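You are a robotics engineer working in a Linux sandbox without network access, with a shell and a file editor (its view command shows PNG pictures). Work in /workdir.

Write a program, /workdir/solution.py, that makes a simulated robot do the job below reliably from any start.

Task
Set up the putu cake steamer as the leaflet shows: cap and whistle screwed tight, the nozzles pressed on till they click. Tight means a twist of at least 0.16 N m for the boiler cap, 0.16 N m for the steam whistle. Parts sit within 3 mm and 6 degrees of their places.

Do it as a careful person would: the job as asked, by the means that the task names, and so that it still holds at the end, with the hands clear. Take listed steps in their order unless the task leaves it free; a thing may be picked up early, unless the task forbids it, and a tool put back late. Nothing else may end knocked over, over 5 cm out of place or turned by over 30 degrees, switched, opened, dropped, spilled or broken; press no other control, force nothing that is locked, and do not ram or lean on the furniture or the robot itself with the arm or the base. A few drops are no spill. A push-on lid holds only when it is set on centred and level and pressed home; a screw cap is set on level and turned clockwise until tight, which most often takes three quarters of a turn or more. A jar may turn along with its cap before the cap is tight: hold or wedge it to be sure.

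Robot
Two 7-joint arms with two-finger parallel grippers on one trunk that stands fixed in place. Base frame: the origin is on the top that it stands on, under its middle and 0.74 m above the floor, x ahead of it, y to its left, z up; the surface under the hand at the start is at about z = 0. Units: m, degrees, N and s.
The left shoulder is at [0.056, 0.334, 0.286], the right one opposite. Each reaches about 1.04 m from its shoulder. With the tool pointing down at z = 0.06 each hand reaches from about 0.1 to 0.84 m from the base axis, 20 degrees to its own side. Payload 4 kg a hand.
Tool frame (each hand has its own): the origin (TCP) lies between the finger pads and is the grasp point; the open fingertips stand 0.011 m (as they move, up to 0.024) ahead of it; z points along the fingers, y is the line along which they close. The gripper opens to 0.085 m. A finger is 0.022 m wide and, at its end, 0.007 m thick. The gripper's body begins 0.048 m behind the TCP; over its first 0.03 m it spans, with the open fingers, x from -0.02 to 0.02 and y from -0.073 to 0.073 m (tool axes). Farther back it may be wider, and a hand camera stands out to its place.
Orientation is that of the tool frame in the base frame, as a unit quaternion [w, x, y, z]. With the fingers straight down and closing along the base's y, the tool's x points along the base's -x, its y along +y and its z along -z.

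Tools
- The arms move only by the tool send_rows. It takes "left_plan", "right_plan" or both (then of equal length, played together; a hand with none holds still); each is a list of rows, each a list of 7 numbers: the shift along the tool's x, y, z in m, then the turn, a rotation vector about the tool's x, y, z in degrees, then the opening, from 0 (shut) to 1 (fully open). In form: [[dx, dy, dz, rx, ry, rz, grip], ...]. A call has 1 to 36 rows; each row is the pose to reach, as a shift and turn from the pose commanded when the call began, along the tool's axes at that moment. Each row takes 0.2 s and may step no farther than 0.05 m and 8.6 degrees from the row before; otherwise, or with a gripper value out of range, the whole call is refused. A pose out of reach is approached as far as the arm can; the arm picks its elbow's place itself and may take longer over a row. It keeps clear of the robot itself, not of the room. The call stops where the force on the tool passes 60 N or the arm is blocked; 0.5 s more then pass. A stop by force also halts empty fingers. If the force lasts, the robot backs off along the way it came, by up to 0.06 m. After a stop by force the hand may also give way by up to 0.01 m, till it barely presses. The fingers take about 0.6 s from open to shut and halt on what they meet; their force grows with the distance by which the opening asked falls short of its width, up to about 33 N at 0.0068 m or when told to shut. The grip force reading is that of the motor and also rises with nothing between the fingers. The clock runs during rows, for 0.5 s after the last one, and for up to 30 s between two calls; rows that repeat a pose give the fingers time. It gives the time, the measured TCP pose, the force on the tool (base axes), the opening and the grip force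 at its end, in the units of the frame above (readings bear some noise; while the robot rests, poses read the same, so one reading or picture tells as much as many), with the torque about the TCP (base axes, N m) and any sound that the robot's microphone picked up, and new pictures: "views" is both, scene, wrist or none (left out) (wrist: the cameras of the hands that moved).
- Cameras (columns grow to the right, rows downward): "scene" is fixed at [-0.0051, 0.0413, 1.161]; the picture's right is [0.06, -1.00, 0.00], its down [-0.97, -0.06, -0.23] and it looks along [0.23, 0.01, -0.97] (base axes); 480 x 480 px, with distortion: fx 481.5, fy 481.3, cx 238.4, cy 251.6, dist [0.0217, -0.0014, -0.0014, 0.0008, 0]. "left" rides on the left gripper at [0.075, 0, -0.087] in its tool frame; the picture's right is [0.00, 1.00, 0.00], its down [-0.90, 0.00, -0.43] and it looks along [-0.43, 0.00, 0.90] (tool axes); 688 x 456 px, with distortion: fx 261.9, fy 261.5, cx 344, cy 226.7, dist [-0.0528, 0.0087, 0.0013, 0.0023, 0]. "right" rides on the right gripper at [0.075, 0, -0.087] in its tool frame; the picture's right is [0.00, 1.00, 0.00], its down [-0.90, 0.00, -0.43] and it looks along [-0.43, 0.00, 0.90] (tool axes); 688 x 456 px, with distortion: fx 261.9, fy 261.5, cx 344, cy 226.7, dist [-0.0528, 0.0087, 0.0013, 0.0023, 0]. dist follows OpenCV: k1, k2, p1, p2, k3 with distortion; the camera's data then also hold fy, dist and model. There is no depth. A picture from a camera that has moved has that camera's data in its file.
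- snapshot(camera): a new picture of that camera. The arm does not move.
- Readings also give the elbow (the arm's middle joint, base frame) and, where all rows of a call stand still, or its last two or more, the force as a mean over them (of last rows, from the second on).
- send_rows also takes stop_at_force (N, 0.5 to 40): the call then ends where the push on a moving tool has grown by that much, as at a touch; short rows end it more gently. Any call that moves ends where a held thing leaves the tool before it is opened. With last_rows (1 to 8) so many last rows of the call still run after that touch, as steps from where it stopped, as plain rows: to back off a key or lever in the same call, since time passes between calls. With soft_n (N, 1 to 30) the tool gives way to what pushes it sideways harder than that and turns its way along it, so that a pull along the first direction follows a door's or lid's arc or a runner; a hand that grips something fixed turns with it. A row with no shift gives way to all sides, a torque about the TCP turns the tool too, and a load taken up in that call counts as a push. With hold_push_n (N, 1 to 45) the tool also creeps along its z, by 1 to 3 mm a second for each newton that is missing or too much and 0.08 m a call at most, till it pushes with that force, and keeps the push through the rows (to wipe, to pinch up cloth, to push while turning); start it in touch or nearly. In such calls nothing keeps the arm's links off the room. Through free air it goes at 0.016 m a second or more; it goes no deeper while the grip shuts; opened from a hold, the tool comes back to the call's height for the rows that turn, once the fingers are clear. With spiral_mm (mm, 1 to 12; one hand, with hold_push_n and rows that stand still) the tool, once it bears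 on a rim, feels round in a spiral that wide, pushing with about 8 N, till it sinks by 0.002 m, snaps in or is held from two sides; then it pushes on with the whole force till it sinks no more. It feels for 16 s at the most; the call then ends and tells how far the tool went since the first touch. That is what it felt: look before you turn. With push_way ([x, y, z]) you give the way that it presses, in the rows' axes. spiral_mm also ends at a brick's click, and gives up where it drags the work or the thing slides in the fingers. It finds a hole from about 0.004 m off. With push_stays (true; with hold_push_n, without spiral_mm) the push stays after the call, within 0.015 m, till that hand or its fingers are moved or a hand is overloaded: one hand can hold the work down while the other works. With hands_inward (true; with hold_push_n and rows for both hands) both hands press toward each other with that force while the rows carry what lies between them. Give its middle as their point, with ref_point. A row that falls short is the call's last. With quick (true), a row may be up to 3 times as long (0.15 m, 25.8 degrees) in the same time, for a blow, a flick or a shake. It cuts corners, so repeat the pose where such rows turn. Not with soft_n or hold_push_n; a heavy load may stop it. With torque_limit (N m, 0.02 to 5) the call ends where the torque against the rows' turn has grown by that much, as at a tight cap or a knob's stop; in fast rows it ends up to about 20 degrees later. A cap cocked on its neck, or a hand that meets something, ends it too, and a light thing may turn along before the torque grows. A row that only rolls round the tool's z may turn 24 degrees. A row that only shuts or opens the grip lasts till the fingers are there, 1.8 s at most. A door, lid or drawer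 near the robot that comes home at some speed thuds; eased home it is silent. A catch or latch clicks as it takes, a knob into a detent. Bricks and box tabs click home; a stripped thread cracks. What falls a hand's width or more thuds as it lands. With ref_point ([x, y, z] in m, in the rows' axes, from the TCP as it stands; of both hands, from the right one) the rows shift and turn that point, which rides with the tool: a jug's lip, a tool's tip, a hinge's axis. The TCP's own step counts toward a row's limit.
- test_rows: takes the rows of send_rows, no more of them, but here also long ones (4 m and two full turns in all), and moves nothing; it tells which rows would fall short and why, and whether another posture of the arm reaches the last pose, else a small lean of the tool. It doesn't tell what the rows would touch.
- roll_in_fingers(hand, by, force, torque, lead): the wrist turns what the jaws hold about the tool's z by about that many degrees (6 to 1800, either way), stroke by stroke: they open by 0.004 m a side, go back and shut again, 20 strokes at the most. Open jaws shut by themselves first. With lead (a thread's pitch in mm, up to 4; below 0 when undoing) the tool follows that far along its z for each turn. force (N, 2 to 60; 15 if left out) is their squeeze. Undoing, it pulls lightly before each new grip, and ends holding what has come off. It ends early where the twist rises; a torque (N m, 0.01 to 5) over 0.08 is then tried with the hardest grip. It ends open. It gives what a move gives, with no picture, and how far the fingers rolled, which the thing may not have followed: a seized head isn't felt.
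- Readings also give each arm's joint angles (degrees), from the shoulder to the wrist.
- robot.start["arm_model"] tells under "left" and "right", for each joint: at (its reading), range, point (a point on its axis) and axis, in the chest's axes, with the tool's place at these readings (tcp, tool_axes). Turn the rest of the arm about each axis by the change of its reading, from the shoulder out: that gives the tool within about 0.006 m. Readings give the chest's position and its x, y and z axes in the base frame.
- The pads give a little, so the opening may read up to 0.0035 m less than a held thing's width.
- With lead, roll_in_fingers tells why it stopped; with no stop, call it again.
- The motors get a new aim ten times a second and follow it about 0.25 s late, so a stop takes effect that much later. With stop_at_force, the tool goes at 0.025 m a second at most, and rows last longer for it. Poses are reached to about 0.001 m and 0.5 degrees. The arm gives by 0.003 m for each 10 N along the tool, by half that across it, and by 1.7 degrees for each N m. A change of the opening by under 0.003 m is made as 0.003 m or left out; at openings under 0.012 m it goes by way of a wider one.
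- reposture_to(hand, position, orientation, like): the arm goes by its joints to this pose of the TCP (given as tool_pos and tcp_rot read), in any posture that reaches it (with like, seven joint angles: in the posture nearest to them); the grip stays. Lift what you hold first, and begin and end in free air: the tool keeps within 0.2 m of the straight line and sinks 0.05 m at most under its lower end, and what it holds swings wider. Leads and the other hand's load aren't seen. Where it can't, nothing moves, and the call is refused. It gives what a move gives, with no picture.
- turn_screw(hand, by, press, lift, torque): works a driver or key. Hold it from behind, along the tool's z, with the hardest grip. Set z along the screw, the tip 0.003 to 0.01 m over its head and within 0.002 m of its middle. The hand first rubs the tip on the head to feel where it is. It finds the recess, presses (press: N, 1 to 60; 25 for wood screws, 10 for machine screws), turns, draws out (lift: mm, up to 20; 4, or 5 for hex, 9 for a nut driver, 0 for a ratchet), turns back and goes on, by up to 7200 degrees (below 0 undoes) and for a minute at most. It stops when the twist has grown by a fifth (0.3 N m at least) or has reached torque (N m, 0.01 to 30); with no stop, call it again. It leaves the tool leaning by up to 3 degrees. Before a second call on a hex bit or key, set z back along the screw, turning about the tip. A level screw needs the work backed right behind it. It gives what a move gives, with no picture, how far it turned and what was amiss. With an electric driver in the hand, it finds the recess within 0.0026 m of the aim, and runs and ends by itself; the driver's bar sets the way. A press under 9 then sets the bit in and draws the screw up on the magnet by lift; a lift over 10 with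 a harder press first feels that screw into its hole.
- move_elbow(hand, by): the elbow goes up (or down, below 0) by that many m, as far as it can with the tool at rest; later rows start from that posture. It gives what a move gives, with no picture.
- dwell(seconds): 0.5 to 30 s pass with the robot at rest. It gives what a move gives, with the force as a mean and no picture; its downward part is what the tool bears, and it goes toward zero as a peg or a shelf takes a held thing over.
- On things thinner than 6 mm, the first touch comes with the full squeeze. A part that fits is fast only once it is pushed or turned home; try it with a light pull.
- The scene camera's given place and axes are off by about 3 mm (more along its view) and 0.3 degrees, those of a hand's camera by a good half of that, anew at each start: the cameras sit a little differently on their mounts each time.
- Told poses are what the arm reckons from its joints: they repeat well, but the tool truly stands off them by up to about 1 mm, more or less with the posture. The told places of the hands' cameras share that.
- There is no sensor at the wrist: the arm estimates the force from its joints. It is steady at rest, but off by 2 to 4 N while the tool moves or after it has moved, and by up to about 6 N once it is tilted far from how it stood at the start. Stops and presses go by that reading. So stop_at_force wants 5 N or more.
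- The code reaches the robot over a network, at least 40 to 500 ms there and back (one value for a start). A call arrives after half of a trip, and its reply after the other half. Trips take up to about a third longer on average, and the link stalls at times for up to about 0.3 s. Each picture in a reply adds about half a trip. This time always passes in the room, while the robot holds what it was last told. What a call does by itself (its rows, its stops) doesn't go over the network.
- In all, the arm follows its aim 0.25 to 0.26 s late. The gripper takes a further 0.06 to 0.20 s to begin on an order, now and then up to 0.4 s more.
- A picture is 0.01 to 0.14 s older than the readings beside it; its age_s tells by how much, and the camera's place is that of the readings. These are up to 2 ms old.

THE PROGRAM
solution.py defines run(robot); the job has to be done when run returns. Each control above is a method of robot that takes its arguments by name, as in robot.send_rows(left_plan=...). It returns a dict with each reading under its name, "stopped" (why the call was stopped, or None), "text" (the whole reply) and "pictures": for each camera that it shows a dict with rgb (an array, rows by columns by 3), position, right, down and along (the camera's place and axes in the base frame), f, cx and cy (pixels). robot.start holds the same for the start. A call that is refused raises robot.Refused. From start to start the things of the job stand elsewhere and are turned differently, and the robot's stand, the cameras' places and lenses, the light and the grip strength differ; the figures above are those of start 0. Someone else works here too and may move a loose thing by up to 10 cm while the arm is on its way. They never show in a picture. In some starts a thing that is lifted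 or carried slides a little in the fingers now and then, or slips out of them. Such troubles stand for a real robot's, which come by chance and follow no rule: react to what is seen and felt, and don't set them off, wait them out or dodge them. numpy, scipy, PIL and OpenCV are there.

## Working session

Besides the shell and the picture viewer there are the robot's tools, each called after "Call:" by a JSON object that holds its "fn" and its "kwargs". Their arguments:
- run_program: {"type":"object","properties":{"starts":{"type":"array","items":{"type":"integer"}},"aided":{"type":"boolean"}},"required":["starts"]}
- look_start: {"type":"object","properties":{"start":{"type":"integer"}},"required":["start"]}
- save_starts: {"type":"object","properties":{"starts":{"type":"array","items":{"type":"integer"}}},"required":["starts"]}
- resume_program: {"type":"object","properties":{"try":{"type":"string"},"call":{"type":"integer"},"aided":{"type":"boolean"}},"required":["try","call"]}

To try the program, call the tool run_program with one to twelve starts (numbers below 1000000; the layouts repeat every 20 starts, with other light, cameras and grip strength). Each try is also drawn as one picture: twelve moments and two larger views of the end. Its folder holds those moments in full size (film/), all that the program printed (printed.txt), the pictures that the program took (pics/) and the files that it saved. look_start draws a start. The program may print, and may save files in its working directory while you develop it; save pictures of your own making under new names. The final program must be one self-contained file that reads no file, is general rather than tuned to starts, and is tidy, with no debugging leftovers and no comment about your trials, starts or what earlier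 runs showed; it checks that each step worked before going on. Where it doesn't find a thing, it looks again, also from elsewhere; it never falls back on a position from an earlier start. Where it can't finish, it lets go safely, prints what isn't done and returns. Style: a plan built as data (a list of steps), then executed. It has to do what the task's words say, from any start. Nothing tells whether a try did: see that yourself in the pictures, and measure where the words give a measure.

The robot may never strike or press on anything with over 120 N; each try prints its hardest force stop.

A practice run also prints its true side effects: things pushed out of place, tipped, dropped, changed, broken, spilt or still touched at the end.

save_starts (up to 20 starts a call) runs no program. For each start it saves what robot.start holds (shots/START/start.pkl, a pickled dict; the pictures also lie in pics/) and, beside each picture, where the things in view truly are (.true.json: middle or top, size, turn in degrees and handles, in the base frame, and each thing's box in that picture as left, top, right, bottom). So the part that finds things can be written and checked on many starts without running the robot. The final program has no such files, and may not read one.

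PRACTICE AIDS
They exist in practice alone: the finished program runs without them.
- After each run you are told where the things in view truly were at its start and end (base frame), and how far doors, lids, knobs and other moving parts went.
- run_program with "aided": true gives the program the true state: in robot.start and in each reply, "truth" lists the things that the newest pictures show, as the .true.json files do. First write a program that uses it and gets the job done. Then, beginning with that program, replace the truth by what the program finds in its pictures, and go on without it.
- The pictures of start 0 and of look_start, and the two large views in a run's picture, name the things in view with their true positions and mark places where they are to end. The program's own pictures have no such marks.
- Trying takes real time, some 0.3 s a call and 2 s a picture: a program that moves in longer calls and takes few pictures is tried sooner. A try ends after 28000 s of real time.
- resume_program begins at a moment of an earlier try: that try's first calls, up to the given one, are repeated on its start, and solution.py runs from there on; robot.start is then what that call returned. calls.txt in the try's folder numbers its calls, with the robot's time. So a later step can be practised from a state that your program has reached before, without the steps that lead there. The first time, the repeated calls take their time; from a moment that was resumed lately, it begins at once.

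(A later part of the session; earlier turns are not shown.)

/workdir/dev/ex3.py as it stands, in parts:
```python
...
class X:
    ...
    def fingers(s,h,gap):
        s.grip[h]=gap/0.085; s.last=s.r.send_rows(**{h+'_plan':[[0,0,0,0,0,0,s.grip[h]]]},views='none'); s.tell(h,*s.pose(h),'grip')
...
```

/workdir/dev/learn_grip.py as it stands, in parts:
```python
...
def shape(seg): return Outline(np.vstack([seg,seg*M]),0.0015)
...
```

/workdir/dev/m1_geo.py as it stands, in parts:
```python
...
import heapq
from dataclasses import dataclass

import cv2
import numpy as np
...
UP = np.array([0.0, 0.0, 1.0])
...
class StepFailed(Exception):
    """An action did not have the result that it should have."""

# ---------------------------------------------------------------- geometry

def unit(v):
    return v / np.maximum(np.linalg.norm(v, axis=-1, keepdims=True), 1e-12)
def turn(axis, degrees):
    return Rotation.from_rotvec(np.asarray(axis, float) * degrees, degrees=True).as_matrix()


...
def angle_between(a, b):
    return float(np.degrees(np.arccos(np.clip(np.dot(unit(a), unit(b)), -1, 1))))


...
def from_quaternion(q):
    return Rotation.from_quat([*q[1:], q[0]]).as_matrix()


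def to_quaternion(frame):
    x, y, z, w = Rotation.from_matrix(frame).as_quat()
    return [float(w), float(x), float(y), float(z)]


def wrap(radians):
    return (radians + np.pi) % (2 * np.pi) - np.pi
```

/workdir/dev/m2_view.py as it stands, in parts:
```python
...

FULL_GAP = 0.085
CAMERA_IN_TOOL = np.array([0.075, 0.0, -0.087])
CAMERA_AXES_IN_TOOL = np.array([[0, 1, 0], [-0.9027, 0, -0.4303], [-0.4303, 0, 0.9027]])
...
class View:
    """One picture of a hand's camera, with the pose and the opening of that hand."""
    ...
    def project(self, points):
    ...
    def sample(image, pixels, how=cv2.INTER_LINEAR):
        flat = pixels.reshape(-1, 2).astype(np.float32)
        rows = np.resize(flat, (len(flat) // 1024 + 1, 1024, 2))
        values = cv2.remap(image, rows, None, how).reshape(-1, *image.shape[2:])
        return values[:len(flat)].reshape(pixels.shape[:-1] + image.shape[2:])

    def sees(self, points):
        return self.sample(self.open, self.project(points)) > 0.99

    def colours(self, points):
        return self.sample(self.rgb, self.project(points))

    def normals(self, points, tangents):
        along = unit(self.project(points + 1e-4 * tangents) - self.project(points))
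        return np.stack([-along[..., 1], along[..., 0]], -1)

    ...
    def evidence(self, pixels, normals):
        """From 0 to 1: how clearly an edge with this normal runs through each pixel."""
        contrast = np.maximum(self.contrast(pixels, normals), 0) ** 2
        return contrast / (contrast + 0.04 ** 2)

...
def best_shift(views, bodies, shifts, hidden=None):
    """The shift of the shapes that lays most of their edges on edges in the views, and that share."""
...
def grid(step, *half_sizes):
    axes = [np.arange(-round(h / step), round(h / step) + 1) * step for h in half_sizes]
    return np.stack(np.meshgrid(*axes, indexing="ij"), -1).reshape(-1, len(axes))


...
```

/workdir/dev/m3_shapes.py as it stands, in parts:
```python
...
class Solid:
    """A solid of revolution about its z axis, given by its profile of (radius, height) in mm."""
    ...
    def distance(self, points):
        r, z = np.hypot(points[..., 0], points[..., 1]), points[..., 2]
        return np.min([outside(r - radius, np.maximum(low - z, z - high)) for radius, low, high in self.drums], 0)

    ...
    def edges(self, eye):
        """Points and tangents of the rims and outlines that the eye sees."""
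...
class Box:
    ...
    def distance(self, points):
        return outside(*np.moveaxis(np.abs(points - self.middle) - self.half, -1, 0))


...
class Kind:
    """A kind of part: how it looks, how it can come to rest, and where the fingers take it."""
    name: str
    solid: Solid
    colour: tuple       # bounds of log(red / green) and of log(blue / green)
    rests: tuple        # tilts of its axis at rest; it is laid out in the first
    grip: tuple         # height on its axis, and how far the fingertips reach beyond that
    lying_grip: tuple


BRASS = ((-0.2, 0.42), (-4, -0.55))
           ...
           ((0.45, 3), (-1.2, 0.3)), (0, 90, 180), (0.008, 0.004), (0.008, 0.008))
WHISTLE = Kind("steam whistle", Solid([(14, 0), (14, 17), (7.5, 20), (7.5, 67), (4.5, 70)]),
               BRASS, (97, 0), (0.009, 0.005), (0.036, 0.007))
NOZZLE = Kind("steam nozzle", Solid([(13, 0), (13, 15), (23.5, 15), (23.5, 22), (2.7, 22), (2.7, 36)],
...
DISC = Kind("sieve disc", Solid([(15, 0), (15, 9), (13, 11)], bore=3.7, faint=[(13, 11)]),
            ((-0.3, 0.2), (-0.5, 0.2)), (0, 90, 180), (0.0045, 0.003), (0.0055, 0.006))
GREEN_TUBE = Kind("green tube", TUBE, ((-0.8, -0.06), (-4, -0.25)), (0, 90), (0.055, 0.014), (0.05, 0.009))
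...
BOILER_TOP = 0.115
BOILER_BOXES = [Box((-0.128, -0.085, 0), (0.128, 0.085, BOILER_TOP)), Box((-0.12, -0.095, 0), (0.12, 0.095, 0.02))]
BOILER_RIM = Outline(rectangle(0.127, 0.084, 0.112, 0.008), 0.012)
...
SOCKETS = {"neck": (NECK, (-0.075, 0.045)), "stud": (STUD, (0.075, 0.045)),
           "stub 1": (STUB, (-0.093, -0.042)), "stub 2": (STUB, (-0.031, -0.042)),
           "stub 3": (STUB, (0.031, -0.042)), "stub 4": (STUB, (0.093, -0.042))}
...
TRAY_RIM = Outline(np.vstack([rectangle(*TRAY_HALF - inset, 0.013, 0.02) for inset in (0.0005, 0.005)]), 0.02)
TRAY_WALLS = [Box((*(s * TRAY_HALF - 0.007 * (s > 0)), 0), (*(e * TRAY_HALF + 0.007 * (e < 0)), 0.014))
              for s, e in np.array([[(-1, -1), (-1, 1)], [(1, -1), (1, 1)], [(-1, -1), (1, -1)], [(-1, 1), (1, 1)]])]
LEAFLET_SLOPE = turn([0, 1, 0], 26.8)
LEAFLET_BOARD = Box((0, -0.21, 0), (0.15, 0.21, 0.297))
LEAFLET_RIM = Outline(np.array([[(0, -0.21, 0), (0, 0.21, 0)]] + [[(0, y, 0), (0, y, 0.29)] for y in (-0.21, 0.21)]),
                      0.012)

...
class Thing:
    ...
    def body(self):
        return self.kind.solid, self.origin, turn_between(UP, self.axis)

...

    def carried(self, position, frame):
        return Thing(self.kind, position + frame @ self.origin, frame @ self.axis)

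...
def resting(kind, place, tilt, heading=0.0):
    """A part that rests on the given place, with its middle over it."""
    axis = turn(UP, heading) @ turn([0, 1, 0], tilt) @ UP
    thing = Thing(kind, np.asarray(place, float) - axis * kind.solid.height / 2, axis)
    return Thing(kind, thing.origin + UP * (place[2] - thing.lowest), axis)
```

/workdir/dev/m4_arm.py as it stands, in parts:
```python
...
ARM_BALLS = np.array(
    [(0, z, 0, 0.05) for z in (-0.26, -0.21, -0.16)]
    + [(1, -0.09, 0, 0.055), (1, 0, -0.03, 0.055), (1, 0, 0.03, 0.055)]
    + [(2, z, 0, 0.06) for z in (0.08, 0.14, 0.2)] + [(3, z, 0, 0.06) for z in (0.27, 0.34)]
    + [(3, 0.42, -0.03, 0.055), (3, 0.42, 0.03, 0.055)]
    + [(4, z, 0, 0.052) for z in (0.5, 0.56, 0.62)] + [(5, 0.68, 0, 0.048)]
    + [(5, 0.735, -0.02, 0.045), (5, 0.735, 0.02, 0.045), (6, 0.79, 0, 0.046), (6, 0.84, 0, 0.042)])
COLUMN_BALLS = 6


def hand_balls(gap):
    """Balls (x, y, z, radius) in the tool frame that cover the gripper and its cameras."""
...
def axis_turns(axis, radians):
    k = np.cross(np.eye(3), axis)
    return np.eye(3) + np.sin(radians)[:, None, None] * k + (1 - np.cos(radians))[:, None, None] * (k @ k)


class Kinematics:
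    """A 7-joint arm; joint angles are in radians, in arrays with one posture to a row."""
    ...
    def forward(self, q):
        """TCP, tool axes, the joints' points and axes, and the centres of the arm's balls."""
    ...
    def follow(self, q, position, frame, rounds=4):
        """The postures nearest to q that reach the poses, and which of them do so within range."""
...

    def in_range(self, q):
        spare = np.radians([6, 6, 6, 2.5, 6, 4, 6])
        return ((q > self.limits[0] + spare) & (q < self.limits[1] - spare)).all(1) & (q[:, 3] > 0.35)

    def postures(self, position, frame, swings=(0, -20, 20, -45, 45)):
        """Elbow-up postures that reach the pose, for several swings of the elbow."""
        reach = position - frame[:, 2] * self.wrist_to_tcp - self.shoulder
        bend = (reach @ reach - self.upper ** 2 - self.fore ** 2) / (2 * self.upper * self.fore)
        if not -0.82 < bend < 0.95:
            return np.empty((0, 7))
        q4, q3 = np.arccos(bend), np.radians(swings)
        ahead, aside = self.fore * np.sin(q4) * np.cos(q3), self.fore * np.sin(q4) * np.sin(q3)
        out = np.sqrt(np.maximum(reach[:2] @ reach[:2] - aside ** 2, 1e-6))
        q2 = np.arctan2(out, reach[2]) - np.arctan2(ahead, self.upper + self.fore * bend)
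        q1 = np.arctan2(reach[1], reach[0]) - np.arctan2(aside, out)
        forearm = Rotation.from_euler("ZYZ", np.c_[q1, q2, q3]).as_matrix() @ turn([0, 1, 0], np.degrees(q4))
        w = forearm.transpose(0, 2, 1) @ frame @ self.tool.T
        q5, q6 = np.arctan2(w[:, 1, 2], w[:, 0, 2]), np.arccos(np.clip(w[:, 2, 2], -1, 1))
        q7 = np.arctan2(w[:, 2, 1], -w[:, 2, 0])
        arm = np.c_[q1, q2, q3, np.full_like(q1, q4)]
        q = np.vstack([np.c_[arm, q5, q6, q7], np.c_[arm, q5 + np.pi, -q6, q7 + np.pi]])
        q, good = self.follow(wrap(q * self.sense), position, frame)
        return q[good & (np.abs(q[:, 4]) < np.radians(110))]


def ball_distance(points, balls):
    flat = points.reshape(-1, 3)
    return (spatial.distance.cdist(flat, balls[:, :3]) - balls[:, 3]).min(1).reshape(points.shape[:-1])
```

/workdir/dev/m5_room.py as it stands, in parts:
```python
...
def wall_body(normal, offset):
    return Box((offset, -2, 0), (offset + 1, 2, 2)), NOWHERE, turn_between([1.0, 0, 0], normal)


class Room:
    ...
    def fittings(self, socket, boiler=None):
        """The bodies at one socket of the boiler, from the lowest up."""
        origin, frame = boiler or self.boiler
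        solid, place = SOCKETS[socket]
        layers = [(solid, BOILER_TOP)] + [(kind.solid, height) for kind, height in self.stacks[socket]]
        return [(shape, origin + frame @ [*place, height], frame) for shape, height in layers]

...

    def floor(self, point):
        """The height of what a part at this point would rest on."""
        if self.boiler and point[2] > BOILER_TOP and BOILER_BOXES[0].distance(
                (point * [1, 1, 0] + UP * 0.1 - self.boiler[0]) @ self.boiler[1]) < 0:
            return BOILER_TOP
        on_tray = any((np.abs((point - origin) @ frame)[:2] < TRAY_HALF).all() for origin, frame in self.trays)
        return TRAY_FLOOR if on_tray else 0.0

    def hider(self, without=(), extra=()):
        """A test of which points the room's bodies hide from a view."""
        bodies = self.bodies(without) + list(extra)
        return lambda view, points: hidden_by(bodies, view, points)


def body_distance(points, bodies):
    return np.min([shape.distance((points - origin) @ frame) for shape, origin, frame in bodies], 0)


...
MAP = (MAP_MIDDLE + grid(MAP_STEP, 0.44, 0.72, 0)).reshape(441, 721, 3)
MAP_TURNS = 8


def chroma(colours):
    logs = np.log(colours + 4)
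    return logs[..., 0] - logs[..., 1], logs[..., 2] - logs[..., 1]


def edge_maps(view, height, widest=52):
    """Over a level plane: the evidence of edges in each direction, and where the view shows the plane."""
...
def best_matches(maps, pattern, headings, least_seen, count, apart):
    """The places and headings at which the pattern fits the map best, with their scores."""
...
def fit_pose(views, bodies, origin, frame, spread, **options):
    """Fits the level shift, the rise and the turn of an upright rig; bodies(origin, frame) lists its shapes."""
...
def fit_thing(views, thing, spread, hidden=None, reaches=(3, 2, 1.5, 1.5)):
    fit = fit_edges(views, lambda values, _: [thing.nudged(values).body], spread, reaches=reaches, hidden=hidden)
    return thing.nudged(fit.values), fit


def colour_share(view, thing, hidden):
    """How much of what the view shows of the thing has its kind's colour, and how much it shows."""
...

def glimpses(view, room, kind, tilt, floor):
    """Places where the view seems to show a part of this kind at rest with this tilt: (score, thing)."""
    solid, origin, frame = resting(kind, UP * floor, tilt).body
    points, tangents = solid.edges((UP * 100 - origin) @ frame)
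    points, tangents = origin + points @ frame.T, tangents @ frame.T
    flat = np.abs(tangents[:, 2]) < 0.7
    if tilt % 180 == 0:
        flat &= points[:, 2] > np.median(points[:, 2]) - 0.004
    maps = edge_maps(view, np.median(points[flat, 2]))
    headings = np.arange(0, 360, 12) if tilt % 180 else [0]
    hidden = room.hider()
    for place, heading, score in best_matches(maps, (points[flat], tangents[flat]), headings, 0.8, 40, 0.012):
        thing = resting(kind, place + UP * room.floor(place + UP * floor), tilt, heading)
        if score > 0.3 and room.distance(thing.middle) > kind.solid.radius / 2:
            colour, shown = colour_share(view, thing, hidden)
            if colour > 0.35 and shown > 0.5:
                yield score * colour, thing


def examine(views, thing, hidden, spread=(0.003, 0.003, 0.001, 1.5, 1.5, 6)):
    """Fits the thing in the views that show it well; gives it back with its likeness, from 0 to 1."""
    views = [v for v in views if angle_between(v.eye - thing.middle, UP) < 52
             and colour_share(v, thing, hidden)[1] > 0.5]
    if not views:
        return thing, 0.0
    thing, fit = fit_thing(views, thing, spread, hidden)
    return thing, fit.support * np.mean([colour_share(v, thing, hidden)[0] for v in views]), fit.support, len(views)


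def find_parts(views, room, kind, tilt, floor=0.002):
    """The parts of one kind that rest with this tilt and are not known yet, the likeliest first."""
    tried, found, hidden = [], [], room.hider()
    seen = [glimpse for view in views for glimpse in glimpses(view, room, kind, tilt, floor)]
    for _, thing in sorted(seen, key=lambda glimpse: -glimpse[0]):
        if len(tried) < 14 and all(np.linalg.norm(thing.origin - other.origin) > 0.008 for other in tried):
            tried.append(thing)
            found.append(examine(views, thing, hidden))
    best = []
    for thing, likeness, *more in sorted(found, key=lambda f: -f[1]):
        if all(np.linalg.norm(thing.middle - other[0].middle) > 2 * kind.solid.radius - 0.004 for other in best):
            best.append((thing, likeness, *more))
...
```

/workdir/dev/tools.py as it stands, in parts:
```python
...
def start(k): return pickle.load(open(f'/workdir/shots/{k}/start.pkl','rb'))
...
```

View /tmp/m.png

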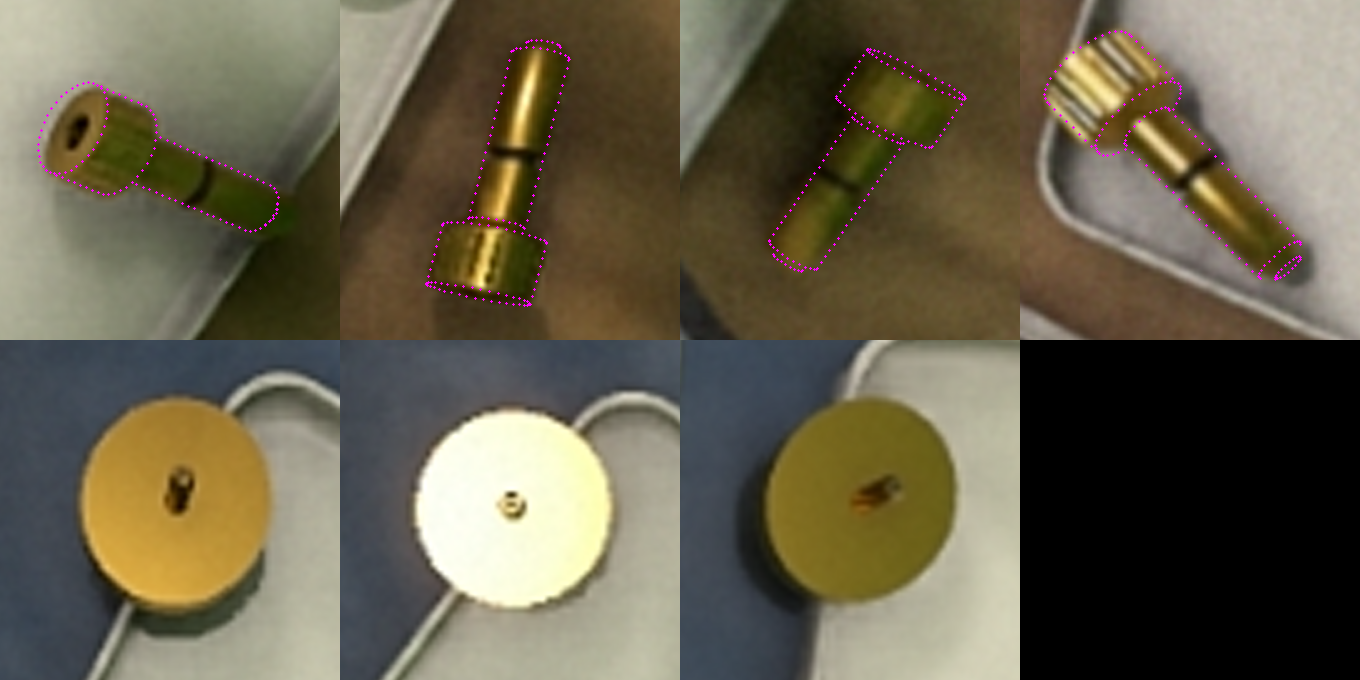

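```bash
cd /workdir/dev && python - <<'E'
s=open('m4_arm.py').read()
a=s.index('    def in_range'); b=s.index('def ball_distance')
s=s[:a]+'''    def in_range(self, q):
        spare = np.radians([6, 6, 6, 2.5, 6, 4, 6])
        within = ((q > self.limits[0] + spare) & (q < self.limits[1] - spare)).all(1)
        return within & (q[:, 3] > 0.35) & (np.abs(q[:, 5]) > 0.3)

    def postures(self, positions, frames):
        """Elbow-up postures that reach the poses, and the index of the pose that each one reaches."""
        which = np.repeat(np.arange(len(positions)), len(ELBOW_SWINGS))
        reach = positions[which] - frames[which, :, 2] * self.wrist_to_tcp - self.shoulder
        bend = np.clip(((reach ** 2).sum(1) - self.upper ** 2 - self.fore ** 2) / (2 * self.upper * self.fore), -1, 1)
        q4, q3 = np.arccos(bend), np.tile(np.radians(ELBOW_SWINGS), len(positions))
        ahead, aside = self.fore * np.sin(q4) * np.cos(q3), self.fore * np.sin(q4) * np.sin(q3)
        out = np.sqrt(np.maximum((reach[:, :2] ** 2).sum(1) - aside ** 2, 1e-6))
        q2 = np.arctan2(out, reach[:, 2]) - np.arctan2(ahead, self.upper + self.fore * bend)
        q1 = np.arctan2(reach[:, 1], reach[:, 0]) - np.arctan2(aside, out)
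        forearm = Rotation.from_euler("ZYZ", np.c_[q1, q2, q3]).as_matrix() @ axis_turns([0, 1, 0], q4)
        w = forearm.transpose(0, 2, 1) @ frames[which] @ self.tool.T
        q5, q6 = np.arctan2(w[:, 1, 2], w[:, 0, 2]), np.arccos(np.clip(w[:, 2, 2], -1, 1))
        q7 = np.arctan2(w[:, 2, 1], -w[:, 2, 0])
        q = np.vstack([np.c_[q1, q2, q3, q4, q5, q6, q7], np.c_[q1, q2, q3, q4, q5 + np.pi, -q6, q7 + np.pi]])
        q, which = wrap(q * self.sense), np.tile(which, 2)
        near = (np.abs(q[:, 4]) < np.radians(110)) & self.in_range(q * 0.98)
        if not near.any():
            return q[near], which[near]
        q, good = self.follow(q[near], positions[which[near]], frames[which[near]], 3)
        return q[good], which[near][good]


'''+s[b:]
s=s.replace("COLUMN_BALLS = 6\n","COLUMN_BALLS = 6\nELBOW_SWINGS = (0, -20, 20, -42, 42)\n")
open('m4_arm.py','w').write(s)

s=open('m3_shapes.py').read()
s=s.replace("0.007 * (e < 0)), 0.014))","0.007 * (e < 0)), 0.018))")
s=s.replace("""Solid([(14, 0), (14, 17), (7.5, 20), (7.5, 67), (4.5, 70)]),
""","""Solid([(14, 0), (14, 17), (7.5, 20), (7.5, 67), (4.5, 70)],
                                      marks=[(7.5, 37.3), (7.5, 40.5)]),
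""")
open('m3_shapes.py','w').write(s)

s=open('m5_room.py').read()
a=s.index('def glimpses')
s=s[:a]+'''def glimpses(view, room, kind, tilt, floor):
    """Places where the view seems to show a part of this kind at rest with this tilt: (score, thing)."""
    solid, origin, frame = resting(kind, UP * floor, tilt).body
    points, tangents = solid.edges((UP * 100 - origin) @ frame)
    points, tangents = origin + points @ frame.T, tangents @ frame.T
    flat = np.abs(tangents[:, 2]) < 0.7
    if tilt % 180 == 0:
        flat &= points[:, 2] > np.median(points[:, 2]) - 0.004
    maps = edge_maps(view, np.median(points[flat, 2]))
    headings = np.arange(0, 360, 12) if tilt % 180 else [0]
    hidden = room.hider()
    for place, heading, score in best_matches(maps, (points[flat], tangents[flat]), headings, 0.8, 40, 0.012):
        under = room.floor(place + UP * floor)
        thing = resting(kind, place + UP * under, tilt, heading)
        if score > 0.3 and abs(under - floor) < 0.01 and room.has_space(thing):
            colour, shown = colour_share(view, thing, hidden)
            if colour > 0.35 and shown > 0.5:
                yield score * colour, thing


def shows(view, thing, hidden):
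    return angle_between(view.eye - thing.middle, UP) < 52 and colour_share(view, thing, hidden)[1] > 0.5


def examine(views, thing, hidden, spread=(0.003, 0.003, 0.001, 1.5, 1.5, 6)):
    """Fits the thing in the views that show it well; gives it back with its likeness, from 0 to 1."""
    views = [view for view in views if shows(view, thing, hidden)]
    if not views:
        return thing, 0.0
    thing, fit = fit_thing(views, thing, spread, hidden)
    return thing, fit.support * np.mean([colour_share(view, thing, hidden)[0] for view in views])


def find_parts(views, room, kind, tilts, floors=(0.002,)):
    """The parts of one kind that the views show and the room doesn't hold yet, the likeliest first."""
    found, hidden = [], room.hider()
    for tilt, floor in product(tilts, floors):
        seen, tried = [glimpse for view in views for glimpse in glimpses(view, room, kind, tilt, floor)], []
        for _, thing in sorted(seen, key=lambda glimpse: -glimpse[0]):
            if len(tried) < 12 and all(np.linalg.norm(thing.origin - other.origin) > 0.008 for other in tried):
                tried.append(thing)
        found += [examine(views, thing, hidden) for thing in tried]
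    parts = []
    for thing, likeness in sorted(found, key=lambda f: -f[1]):
        if likeness > kind.least_likeness and not any(thing.overlaps(other) for other in parts):
            parts.append(thing)
    return parts


def boiler_marks(room, origin, frame):
    """The topmost body at each socket of a boiler that stands so."""
    return [room.fittings(socket, (origin, frame))[-1] for socket in SOCKETS]


def fit_boiler(views, room, origin, frame, hidden=None):
    """The boiler's pose near the given one, by what stands on its top, and how well that fits."""
    shift, _ = best_shift(views, lambda _: boiler_marks(room, origin, frame), grid(0.001, 0.006, 0.006, 0), hidden)
    return fit_pose(views, lambda o, f: boiler_marks(room, o, f), origin + shift, frame,
                    [0.002, 0.002, 0.0003, 0.8], hidden=hidden)


def find_boiler(views, room):
    """The boiler's origin and frame, or None."""
    maps = sum(edge_maps(view, BOILER_RIM.points[0, 2]) for view in views)
    pattern, best, best_pose = (BOILER_RIM.points, BOILER_RIM.tangents), BOILER_SUPPORT, None
    for place, heading, _ in best_matches(maps, pattern, np.arange(0, 180, 3), 0.7, 5, 0.03):
        (origin, frame), _ = fit_pose(views, lambda o, f: [(BOILER_RIM, o, f)], place, turn(UP, heading),
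                                      [0.004, 0.004, 0.0005, 2])
        for way_round in (0, 180):
            pose, fit = fit_boiler(views, room, origin, turn(UP, way_round) @ frame)
            whole = sum(len(shape.edges(UP)[0]) for shape, _, _ in boiler_marks(room, *pose))
            score = fit.support * min(1.0, fit.count / (0.8 * whole))
            if score > best:
                best, best_pose = score, pose
    return best_pose


def find_trays(views, room):
    maps = sum(edge_maps(view, TRAY_RIM.points[0, 2]) for view in views)
    matches = best_matches(maps, (TRAY_RIM.points, TRAY_RIM.tangents), np.arange(-24, 25, 2), 1.0, 2, 0.4)
    return [fit_pose(views, lambda o, f: [(TRAY_RIM, o, f)], place, turn(UP, heading), [0.003, 0.003, 0.0003, 1],
                     hidden=room.hider())[0] for place, heading, score in matches if score > 0.55]


def find_leaflet(views):
    """The body of the leaflet that leans at the back of the table, or None."""
    origins, found = np.array([0.5, 0.25, 0]) + grid(0.004, 0.12, 0.36, 0), []
    for heading in range(-8, 9, 2):
        frame = turn(UP, heading) @ LEAFLET_SLOPE
        points, tangents = LEAFLET_RIM.points @ frame.T, LEAFLET_RIM.tangents @ frame.T
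        total, seen = np.zeros((2, len(origins)))
        for view in views:
            pixels = view.project(points + origins[:, None])
            shown = view.sample(view.open, pixels)
            total += (view.evidence(pixels, view.normals(points + origins.mean(0), tangents)) * shown).sum(1)
            seen += shown.sum(1)
        scores = total / (seen + 20)
        found.append((scores.max(), origins[scores.argmax()], frame))
    score, origin, frame = max(found, key=lambda f: f[0])
    return (LEAFLET_BOARD, origin, frame) if score > 0.5 else None


def find_wall(views, normal, stretch):
    """The body of the green wall at which the table ends in this direction, or None."""
    offsets = np.arange(0.4, 0.9, 0.002)
    points = offsets[:, None, None] * normal + np.linspace(*stretch, 30)[:, None] * normal[[1, 0, 2]]
    green, seen = np.zeros((2, len(offsets)))
    for view in views:
        shown = view.sees(points)
        red, blue = chroma(view.colours(points))
        green += (shown & (red < -0.4) & (blue < -0.7)).sum(1)
        seen += shown.sum(1)
    share = green / np.maximum(seen, 1)
    step = np.convolve(share, np.r_[np.ones(10), -np.ones(10)] / 10, "valid")
    return wall_body(normal, offsets[step.argmax() + 10] - 0.003) if step.max() > 0.4 else None


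'''
s=s.replace('''    def floor(self, point):''','''    def has_space(self, thing):
        """Whether the thing could be there without being inside something else."""
        others = [body for body in self.bodies() if body[0] not in TRAY_WALLS]
        return body_distance(thing.middle + UP * 0.003, others) > min(thing.kind.solid.radius, 0.012) / 2

    def floor(self, point):''')
s=s.replace('''        if self.boiler and point[2] > BOILER_TOP and BOILER_BOXES[0].distance(
                (point * [1, 1, 0] + UP * 0.1 - self.boiler[0]) @ self.boiler[1]) < 0:
            return BOILER_TOP
''','''        if self.boiler and (np.abs((point - self.boiler[0]) @ self.boiler[1]) < BOILER_BOXES[0].half)[:2].all():
            return BOILER_TOP
''')
s=s.replace("room.floor(place + UP * floor)","room.floor(place)")
s=s.replace("MAP_TURNS = 8\n","MAP_TURNS = 8\nBOILER_SUPPORT = 0.3\n")
open('m5_room.py','w').write(s)

s=open('m3_shapes.py').read()
s=s.replace('''    lying_grip: tuple
''','''    lying_grip: tuple
    least_likeness: float = 0.24
''')
s=s.replace("(0.0045, 0.003), (0.0055, 0.006))","(0.0045, 0.003), (0.0055, 0.006), 0.3)")
s=s.replace('''    def carried(self''','''    def overlaps(self, other):
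        return np.linalg.norm(self.middle - other.middle) < self.kind.solid.radius + other.kind.solid.radius - 0.004

    def carried(self''')
s=s.replace("for y in (-0.21, 0.21)]),\n                      0.012)","for y in (-0.21, 0.21)]),\n                      0.024)")
open('m3_shapes.py','w').write(s)
s=open('m1_geo.py').read()
s=s.replace("from dataclasses import dataclass\n","from dataclasses import dataclass\nfrom itertools import product\n")
open('m1_geo.py','w').write(s)
E
cat > m6_hand.py <<'E'
# ---------------------------------------------------------------- moving a hand

ARM_MARGIN, TRAVEL_MARGIN, TRAVEL_HEIGHT = 0.015, 0.02, 0.09
REST_POSTURE = np.radians([0, -22, 0, 108, 0, 94, 150])


@dataclass
class Options:
    """Ways to go along one of several paths: the path's index, the posture at its free end, the cost."""
    which: np.ndarray
    postures: np.ndarray
    costs: np.ndarray


def travel_cost(a, b):
    return 0.4 * np.abs(a - b).max(-1)


class Hand:
    """One arm with its gripper and camera; its moves are checked against the known room."""

    def __init__(self, name, robot, room):
        self.name, self.robot, self.room = name, robot, room
        self.arm = Kinematics(robot.start["arm_model"][name], np.array(robot.start["chest position"]))
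        self.other, self.mount = None, np.zeros(6)
        self.held = None                # the part in its fingers, in the tool frame
        self.heard = ""
        self.read(robot.start)
        self.opening = float(np.clip(self.gap / FULL_GAP, 0, 1))

    def read(self, reply):
        self.position = np.array(reply[self.name + "_tool_pos"])
        self.frame = from_quaternion(reply[self.name + "_tcp_rot"])
        self.posture = np.radians(reply[self.name + "_joint angles"])
        self.gap = reply[self.name + "_finger_gap"]
        self.heard += str(reply.get("heard", ""))
        if self.held and self.gap < 0.008:
            thing, self.held = self.held.carried(self.position, self.frame), None
            raise Dropped(thing)
        return reply

    def call(self, control, **arguments):
        try:
            return self.read(getattr(self.robot, control)(**arguments))
        except self.robot.Refused as refusal:
            raise StepFailed(f"the {self.name} arm refused to move: {refusal}") from refusal

    def look(self):
        reply = self.call("snapshot", camera=self.name)
        return View(reply["pictures"][self.name], self.gap, self.mount)

    def play(self, rows, **options):
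        plan = [[*map(float, row), self.opening] for row in rows]
        return self.call("send_rows", **{self.name + "_plan": plan}, views="none", **options)

    def move(self, position, frame=None, step=0.025, **options):
        """Moves the tool along a straight line; tells whether nothing stopped it."""
        frame = self.frame if frame is None else frame
        row = np.r_[(position - self.position) @ self.frame,
                    Rotation.from_matrix(self.frame.T @ frame).as_rotvec(degrees=True)]
        count = min(int(max(np.linalg.norm(row[:3]) / step, np.linalg.norm(row[3:5]) / 5, abs(row[5]) / 8)) + 1, 35)
        return not self.play(np.outer(np.r_[np.arange(1, count + 1) / count, 1], row), **options)["stopped"]

    def rise(self, by, **options):
        return self.move(self.position + UP * by, **options)

    def line_up(self, position, frame):
        """Moves the tool through free air to a pose, and trims what is left of the error."""
        for _ in range(3):
            if not self.move(position, frame):
                raise StepFailed(f"the {self.name} hand was stopped")
            if np.linalg.norm(self.position - position) < 0.0007:
                return

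    def push_down(self, force, **options):
        return self.play(np.zeros((3, 6)), hold_push_n=force, push_way=(-UP @ self.frame).tolist(), **options)

    def set_gap(self, gap):
        opening = float(np.clip(gap / FULL_GAP, 0, 1))
        if opening != self.opening:
            self.opening = opening
            self.play(np.zeros((1, 6)))

    def let_go(self):
        gap, self.held = self.gap + GRIP_PLAY, None
        self.set_gap(gap)

    def tool_balls(self):
        """The balls, in the tool frame, that cover the gripper and what it holds."""
        if self.held is None:
            return hand_balls(self.gap)
        solid = self.held.kind.solid
        load = [[*(self.held.origin + self.held.axis * z), solid.radius] for z in np.linspace(0, solid.height, 4)]
        return np.vstack([hand_balls(self.gap), load])

    def balls(self, postures, tool_balls):
        """The centres of the arm's balls and of the given balls of the tool frame."""
        position, frame, _, _, arm = self.arm.forward(postures)
        return arm, position[:, None] + tool_balls[:, :3] @ frame.transpose(0, 2, 1)

    def bulk(self, posture=None):
        """The balls that cover this arm, as it stands or in another posture."""
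        tool = self.tool_balls()
        arm, hand = self.balls((self.posture if posture is None else posture)[None], tool)
        return np.c_[np.vstack([arm[0], hand[0]]), np.r_[ARM_BALLS[:, 3], tool[:, 3]]]

    def options(self, path, gap, without=()):
        """Postures from which the tool can go along paths; path lists their poses, the free end last."""
        tool, bodies = hand_balls(gap), self.room.bodies(without)
        pads = tool[:, 3] < 0.004
        risk = np.zeros(len(path[0][0]))
        for positions, frames in path:
            centres = positions[:, None] + tool[:, :3] @ frames.transpose(0, 2, 1)
            to_column = ball_distance(centres, self.bulk()[:COLUMN_BALLS]) - 0.006
            centres = centres + np.outer(pads, UP * 0.005)
            clear = np.min([body_distance(centres, bodies), centres[..., 2] + 0.01 * pads, to_column], 0) - tool[:, 3]
            risk = np.maximum(risk, hazard(clear[:, pads].min(1), 0.001, 0.002)
                              + hazard(clear[:, ~pads].min(1), 0.002, 0.005))
        which = np.flatnonzero(np.isfinite(risk))
        if len(which) == 0:
            return Options(which, np.empty((0, 7)), np.empty(0))
        postures, index = self.arm.postures(path[0][0][which], path[0][1][which])
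        which, strain = which[index], np.zeros(len(index))
        for positions, frames in path:
            if len(which):
                postures, good = self.arm.follow(postures, positions[which], frames[which])
                arm = self.arm.forward(postures)[4][:, COLUMN_BALLS:]
                clear = np.minimum(body_distance(arm, bodies), arm[..., 2]) - ARM_BALLS[COLUMN_BALLS:, 3]
                strain = np.maximum(strain, hazard(clear.min(1), 0.008, 0.012) + self.arm.awkwardness(postures))
                good &= np.isfinite(strain)
                postures, which, strain = postures[good], which[good], strain[good]
        return Options(which, postures, risk[which] + strain)

    def spare(self, postures):
        """The room left in each posture: around the arm, around the tool, and under the tool."""
        balls = self.tool_balls()
        arm, tool = self.balls(postures, balls)
        column = np.c_[arm[0, :COLUMN_BALLS], ARM_BALLS[:COLUMN_BALLS, 3]]
        arm, radii = arm[:, COLUMN_BALLS:], ARM_BALLS[COLUMN_BALLS:, 3]
        other = self.other.bulk() + [0, 0, 0, 0.015]
        around_arm = np.minimum(self.room.distance(arm), ball_distance(arm, other)) - radii
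        around_tool = np.minimum(self.room.distance(tool), ball_distance(tool, np.vstack([other, column]))) - balls[:, 3]
        return around_arm.min(1), around_tool.min(1), (tool[..., 2] - balls[:, 3]).min(1)

    def route(self, goal):
        """The postures to pass on a clear way to the goal, or None."""
        ends = np.array([self.posture, goal])
        wanted = np.minimum([ARM_MARGIN, TRAVEL_MARGIN, TRAVEL_HEIGHT], np.min(self.spare(ends), axis=1) - 0.002)
        position, frame = self.arm.forward(ends)[:2]
        nodes = list(ends)
        for rise in (0.04, 0.1, 0.18):
            raised, good = self.arm.follow(ends, position + UP * rise, frame, 8)
            nodes += list(raised[good])
        middle = ends.mean(0)
        nodes += [np.r_[heading, np.radians([lean, 0, bend, 0, 180 - lean - bend]), roll]
                  for lean, bend in ((10, 100), (-5, 95)) for roll in (*ends[:, 6], middle[6])
                  for heading in (middle[0], 0.6 * np.sign(self.arm.shoulder[1]))]

        def clear(a, b):
            way = np.linspace(a, b, int(np.abs(b - a)[:6].max() / 0.04 + abs(b - a)[6] / 0.15) + 3)
            return (np.min(self.spare(way), axis=1) >= wanted).all()

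        reached, queue = set(), [(0.0, 0.0, [0])]
        while queue:
            _, cost, path = heapq.heappop(queue)
            if path[-1] in reached or (len(path) > 1 and not clear(nodes[path[-2]], nodes[path[-1]])):
                continue
            if path[-1] == 1:
                return [nodes[i] for i in path[1:]]
            reached.add(path[-1])
            for i, node in enumerate(nodes):
                longer = cost + 0.4 + np.abs(node - nodes[path[-1]]).max()
                heapq.heappush(queue, (longer + np.abs(goal - node).max(), longer, path + [i]))
        return None

    def travel(self, goal):
        """Goes to a posture through free air; the other arm makes way where it has to."""
        there = self.bulk(goal)
        crowded = (ball_distance(there[:, :3], self.other.bulk()) - there[:, 3]).min() < 0.12
        route = None if crowded else self.route(goal)
        if route is None:
            self.other.rest()
            route = self.route(goal)
        self.go_along(route)

    def go_along(self, route):
        if route is None:
            raise StepFailed(f"the {self.name} arm has no clear way")
        for posture in route:
            position, frame = (a[0] for a in self.arm.forward(posture[None])[:2])
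            reply = self.call("reposture_to", hand=self.name, position=position.tolist(),
                              orientation=to_quaternion(frame), like=np.degrees(posture).tolist())
            if reply["stopped"] or np.linalg.norm(self.position - position) > 0.01:
                raise StepFailed(f"the {self.name} arm was stopped on its way")

    def rest(self):
        """Folds the arm up over its own column, out of the other arm's way."""
        posture = np.r_[REST_POSTURE[:6], np.clip(self.posture[6], -REST_POSTURE[6], REST_POSTURE[6])]
        if np.abs(posture - self.posture).max() > 0.2:
            self.go_along(self.route(posture))


def hazard(clearance, least, fade):
    """The cost of passing something so closely."""
    return np.where(clearance > least, 4 * np.exp((least - np.maximum(clearance, least)) / fade), np.inf)


E
python - <<'E'
s=open('/workdir/dev/m4_arm.py').read()
s=s.replace('''    def postures(self''','''    def awkwardness(self, q):
        """A cost that grows as the elbow swings out and as joints near the ends of their ranges."""
        to_end = np.minimum(q - self.limits[0], self.limits[1] - q)
        return 0.6 * q[:, 2] ** 2 + 3 * np.exp(-to_end / np.radians([8, 8, 8, 3, 8, 4, 8])).sum(1)

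    def postures(self''')
open('/workdir/dev/m4_arm.py','w').write(s)
s=open('/workdir/dev/m1_geo.py').read()
s=s.replace('''

# ---------------------------------------------------------------- geometry''','''

class Dropped(StepFailed):
    """A part has left the fingers."""

    def __init__(self, thing):
        super().__init__(f"the {thing.kind.name} slipped out of the fingers")
        self.thing = thing


# ---------------------------------------------------------------- geometry''')
open('/workdir/dev/m1_geo.py','w').write(s)
s=open('/workdir/dev/m2_view.py').read()
s=s.replace("FULL_GAP = 0.085\n","FULL_GAP, GRIP_PLAY = 0.085, 0.018\n")
open('/workdir/dev/m2_view.py','w').write(s)
E
```

```text
(no output)
```

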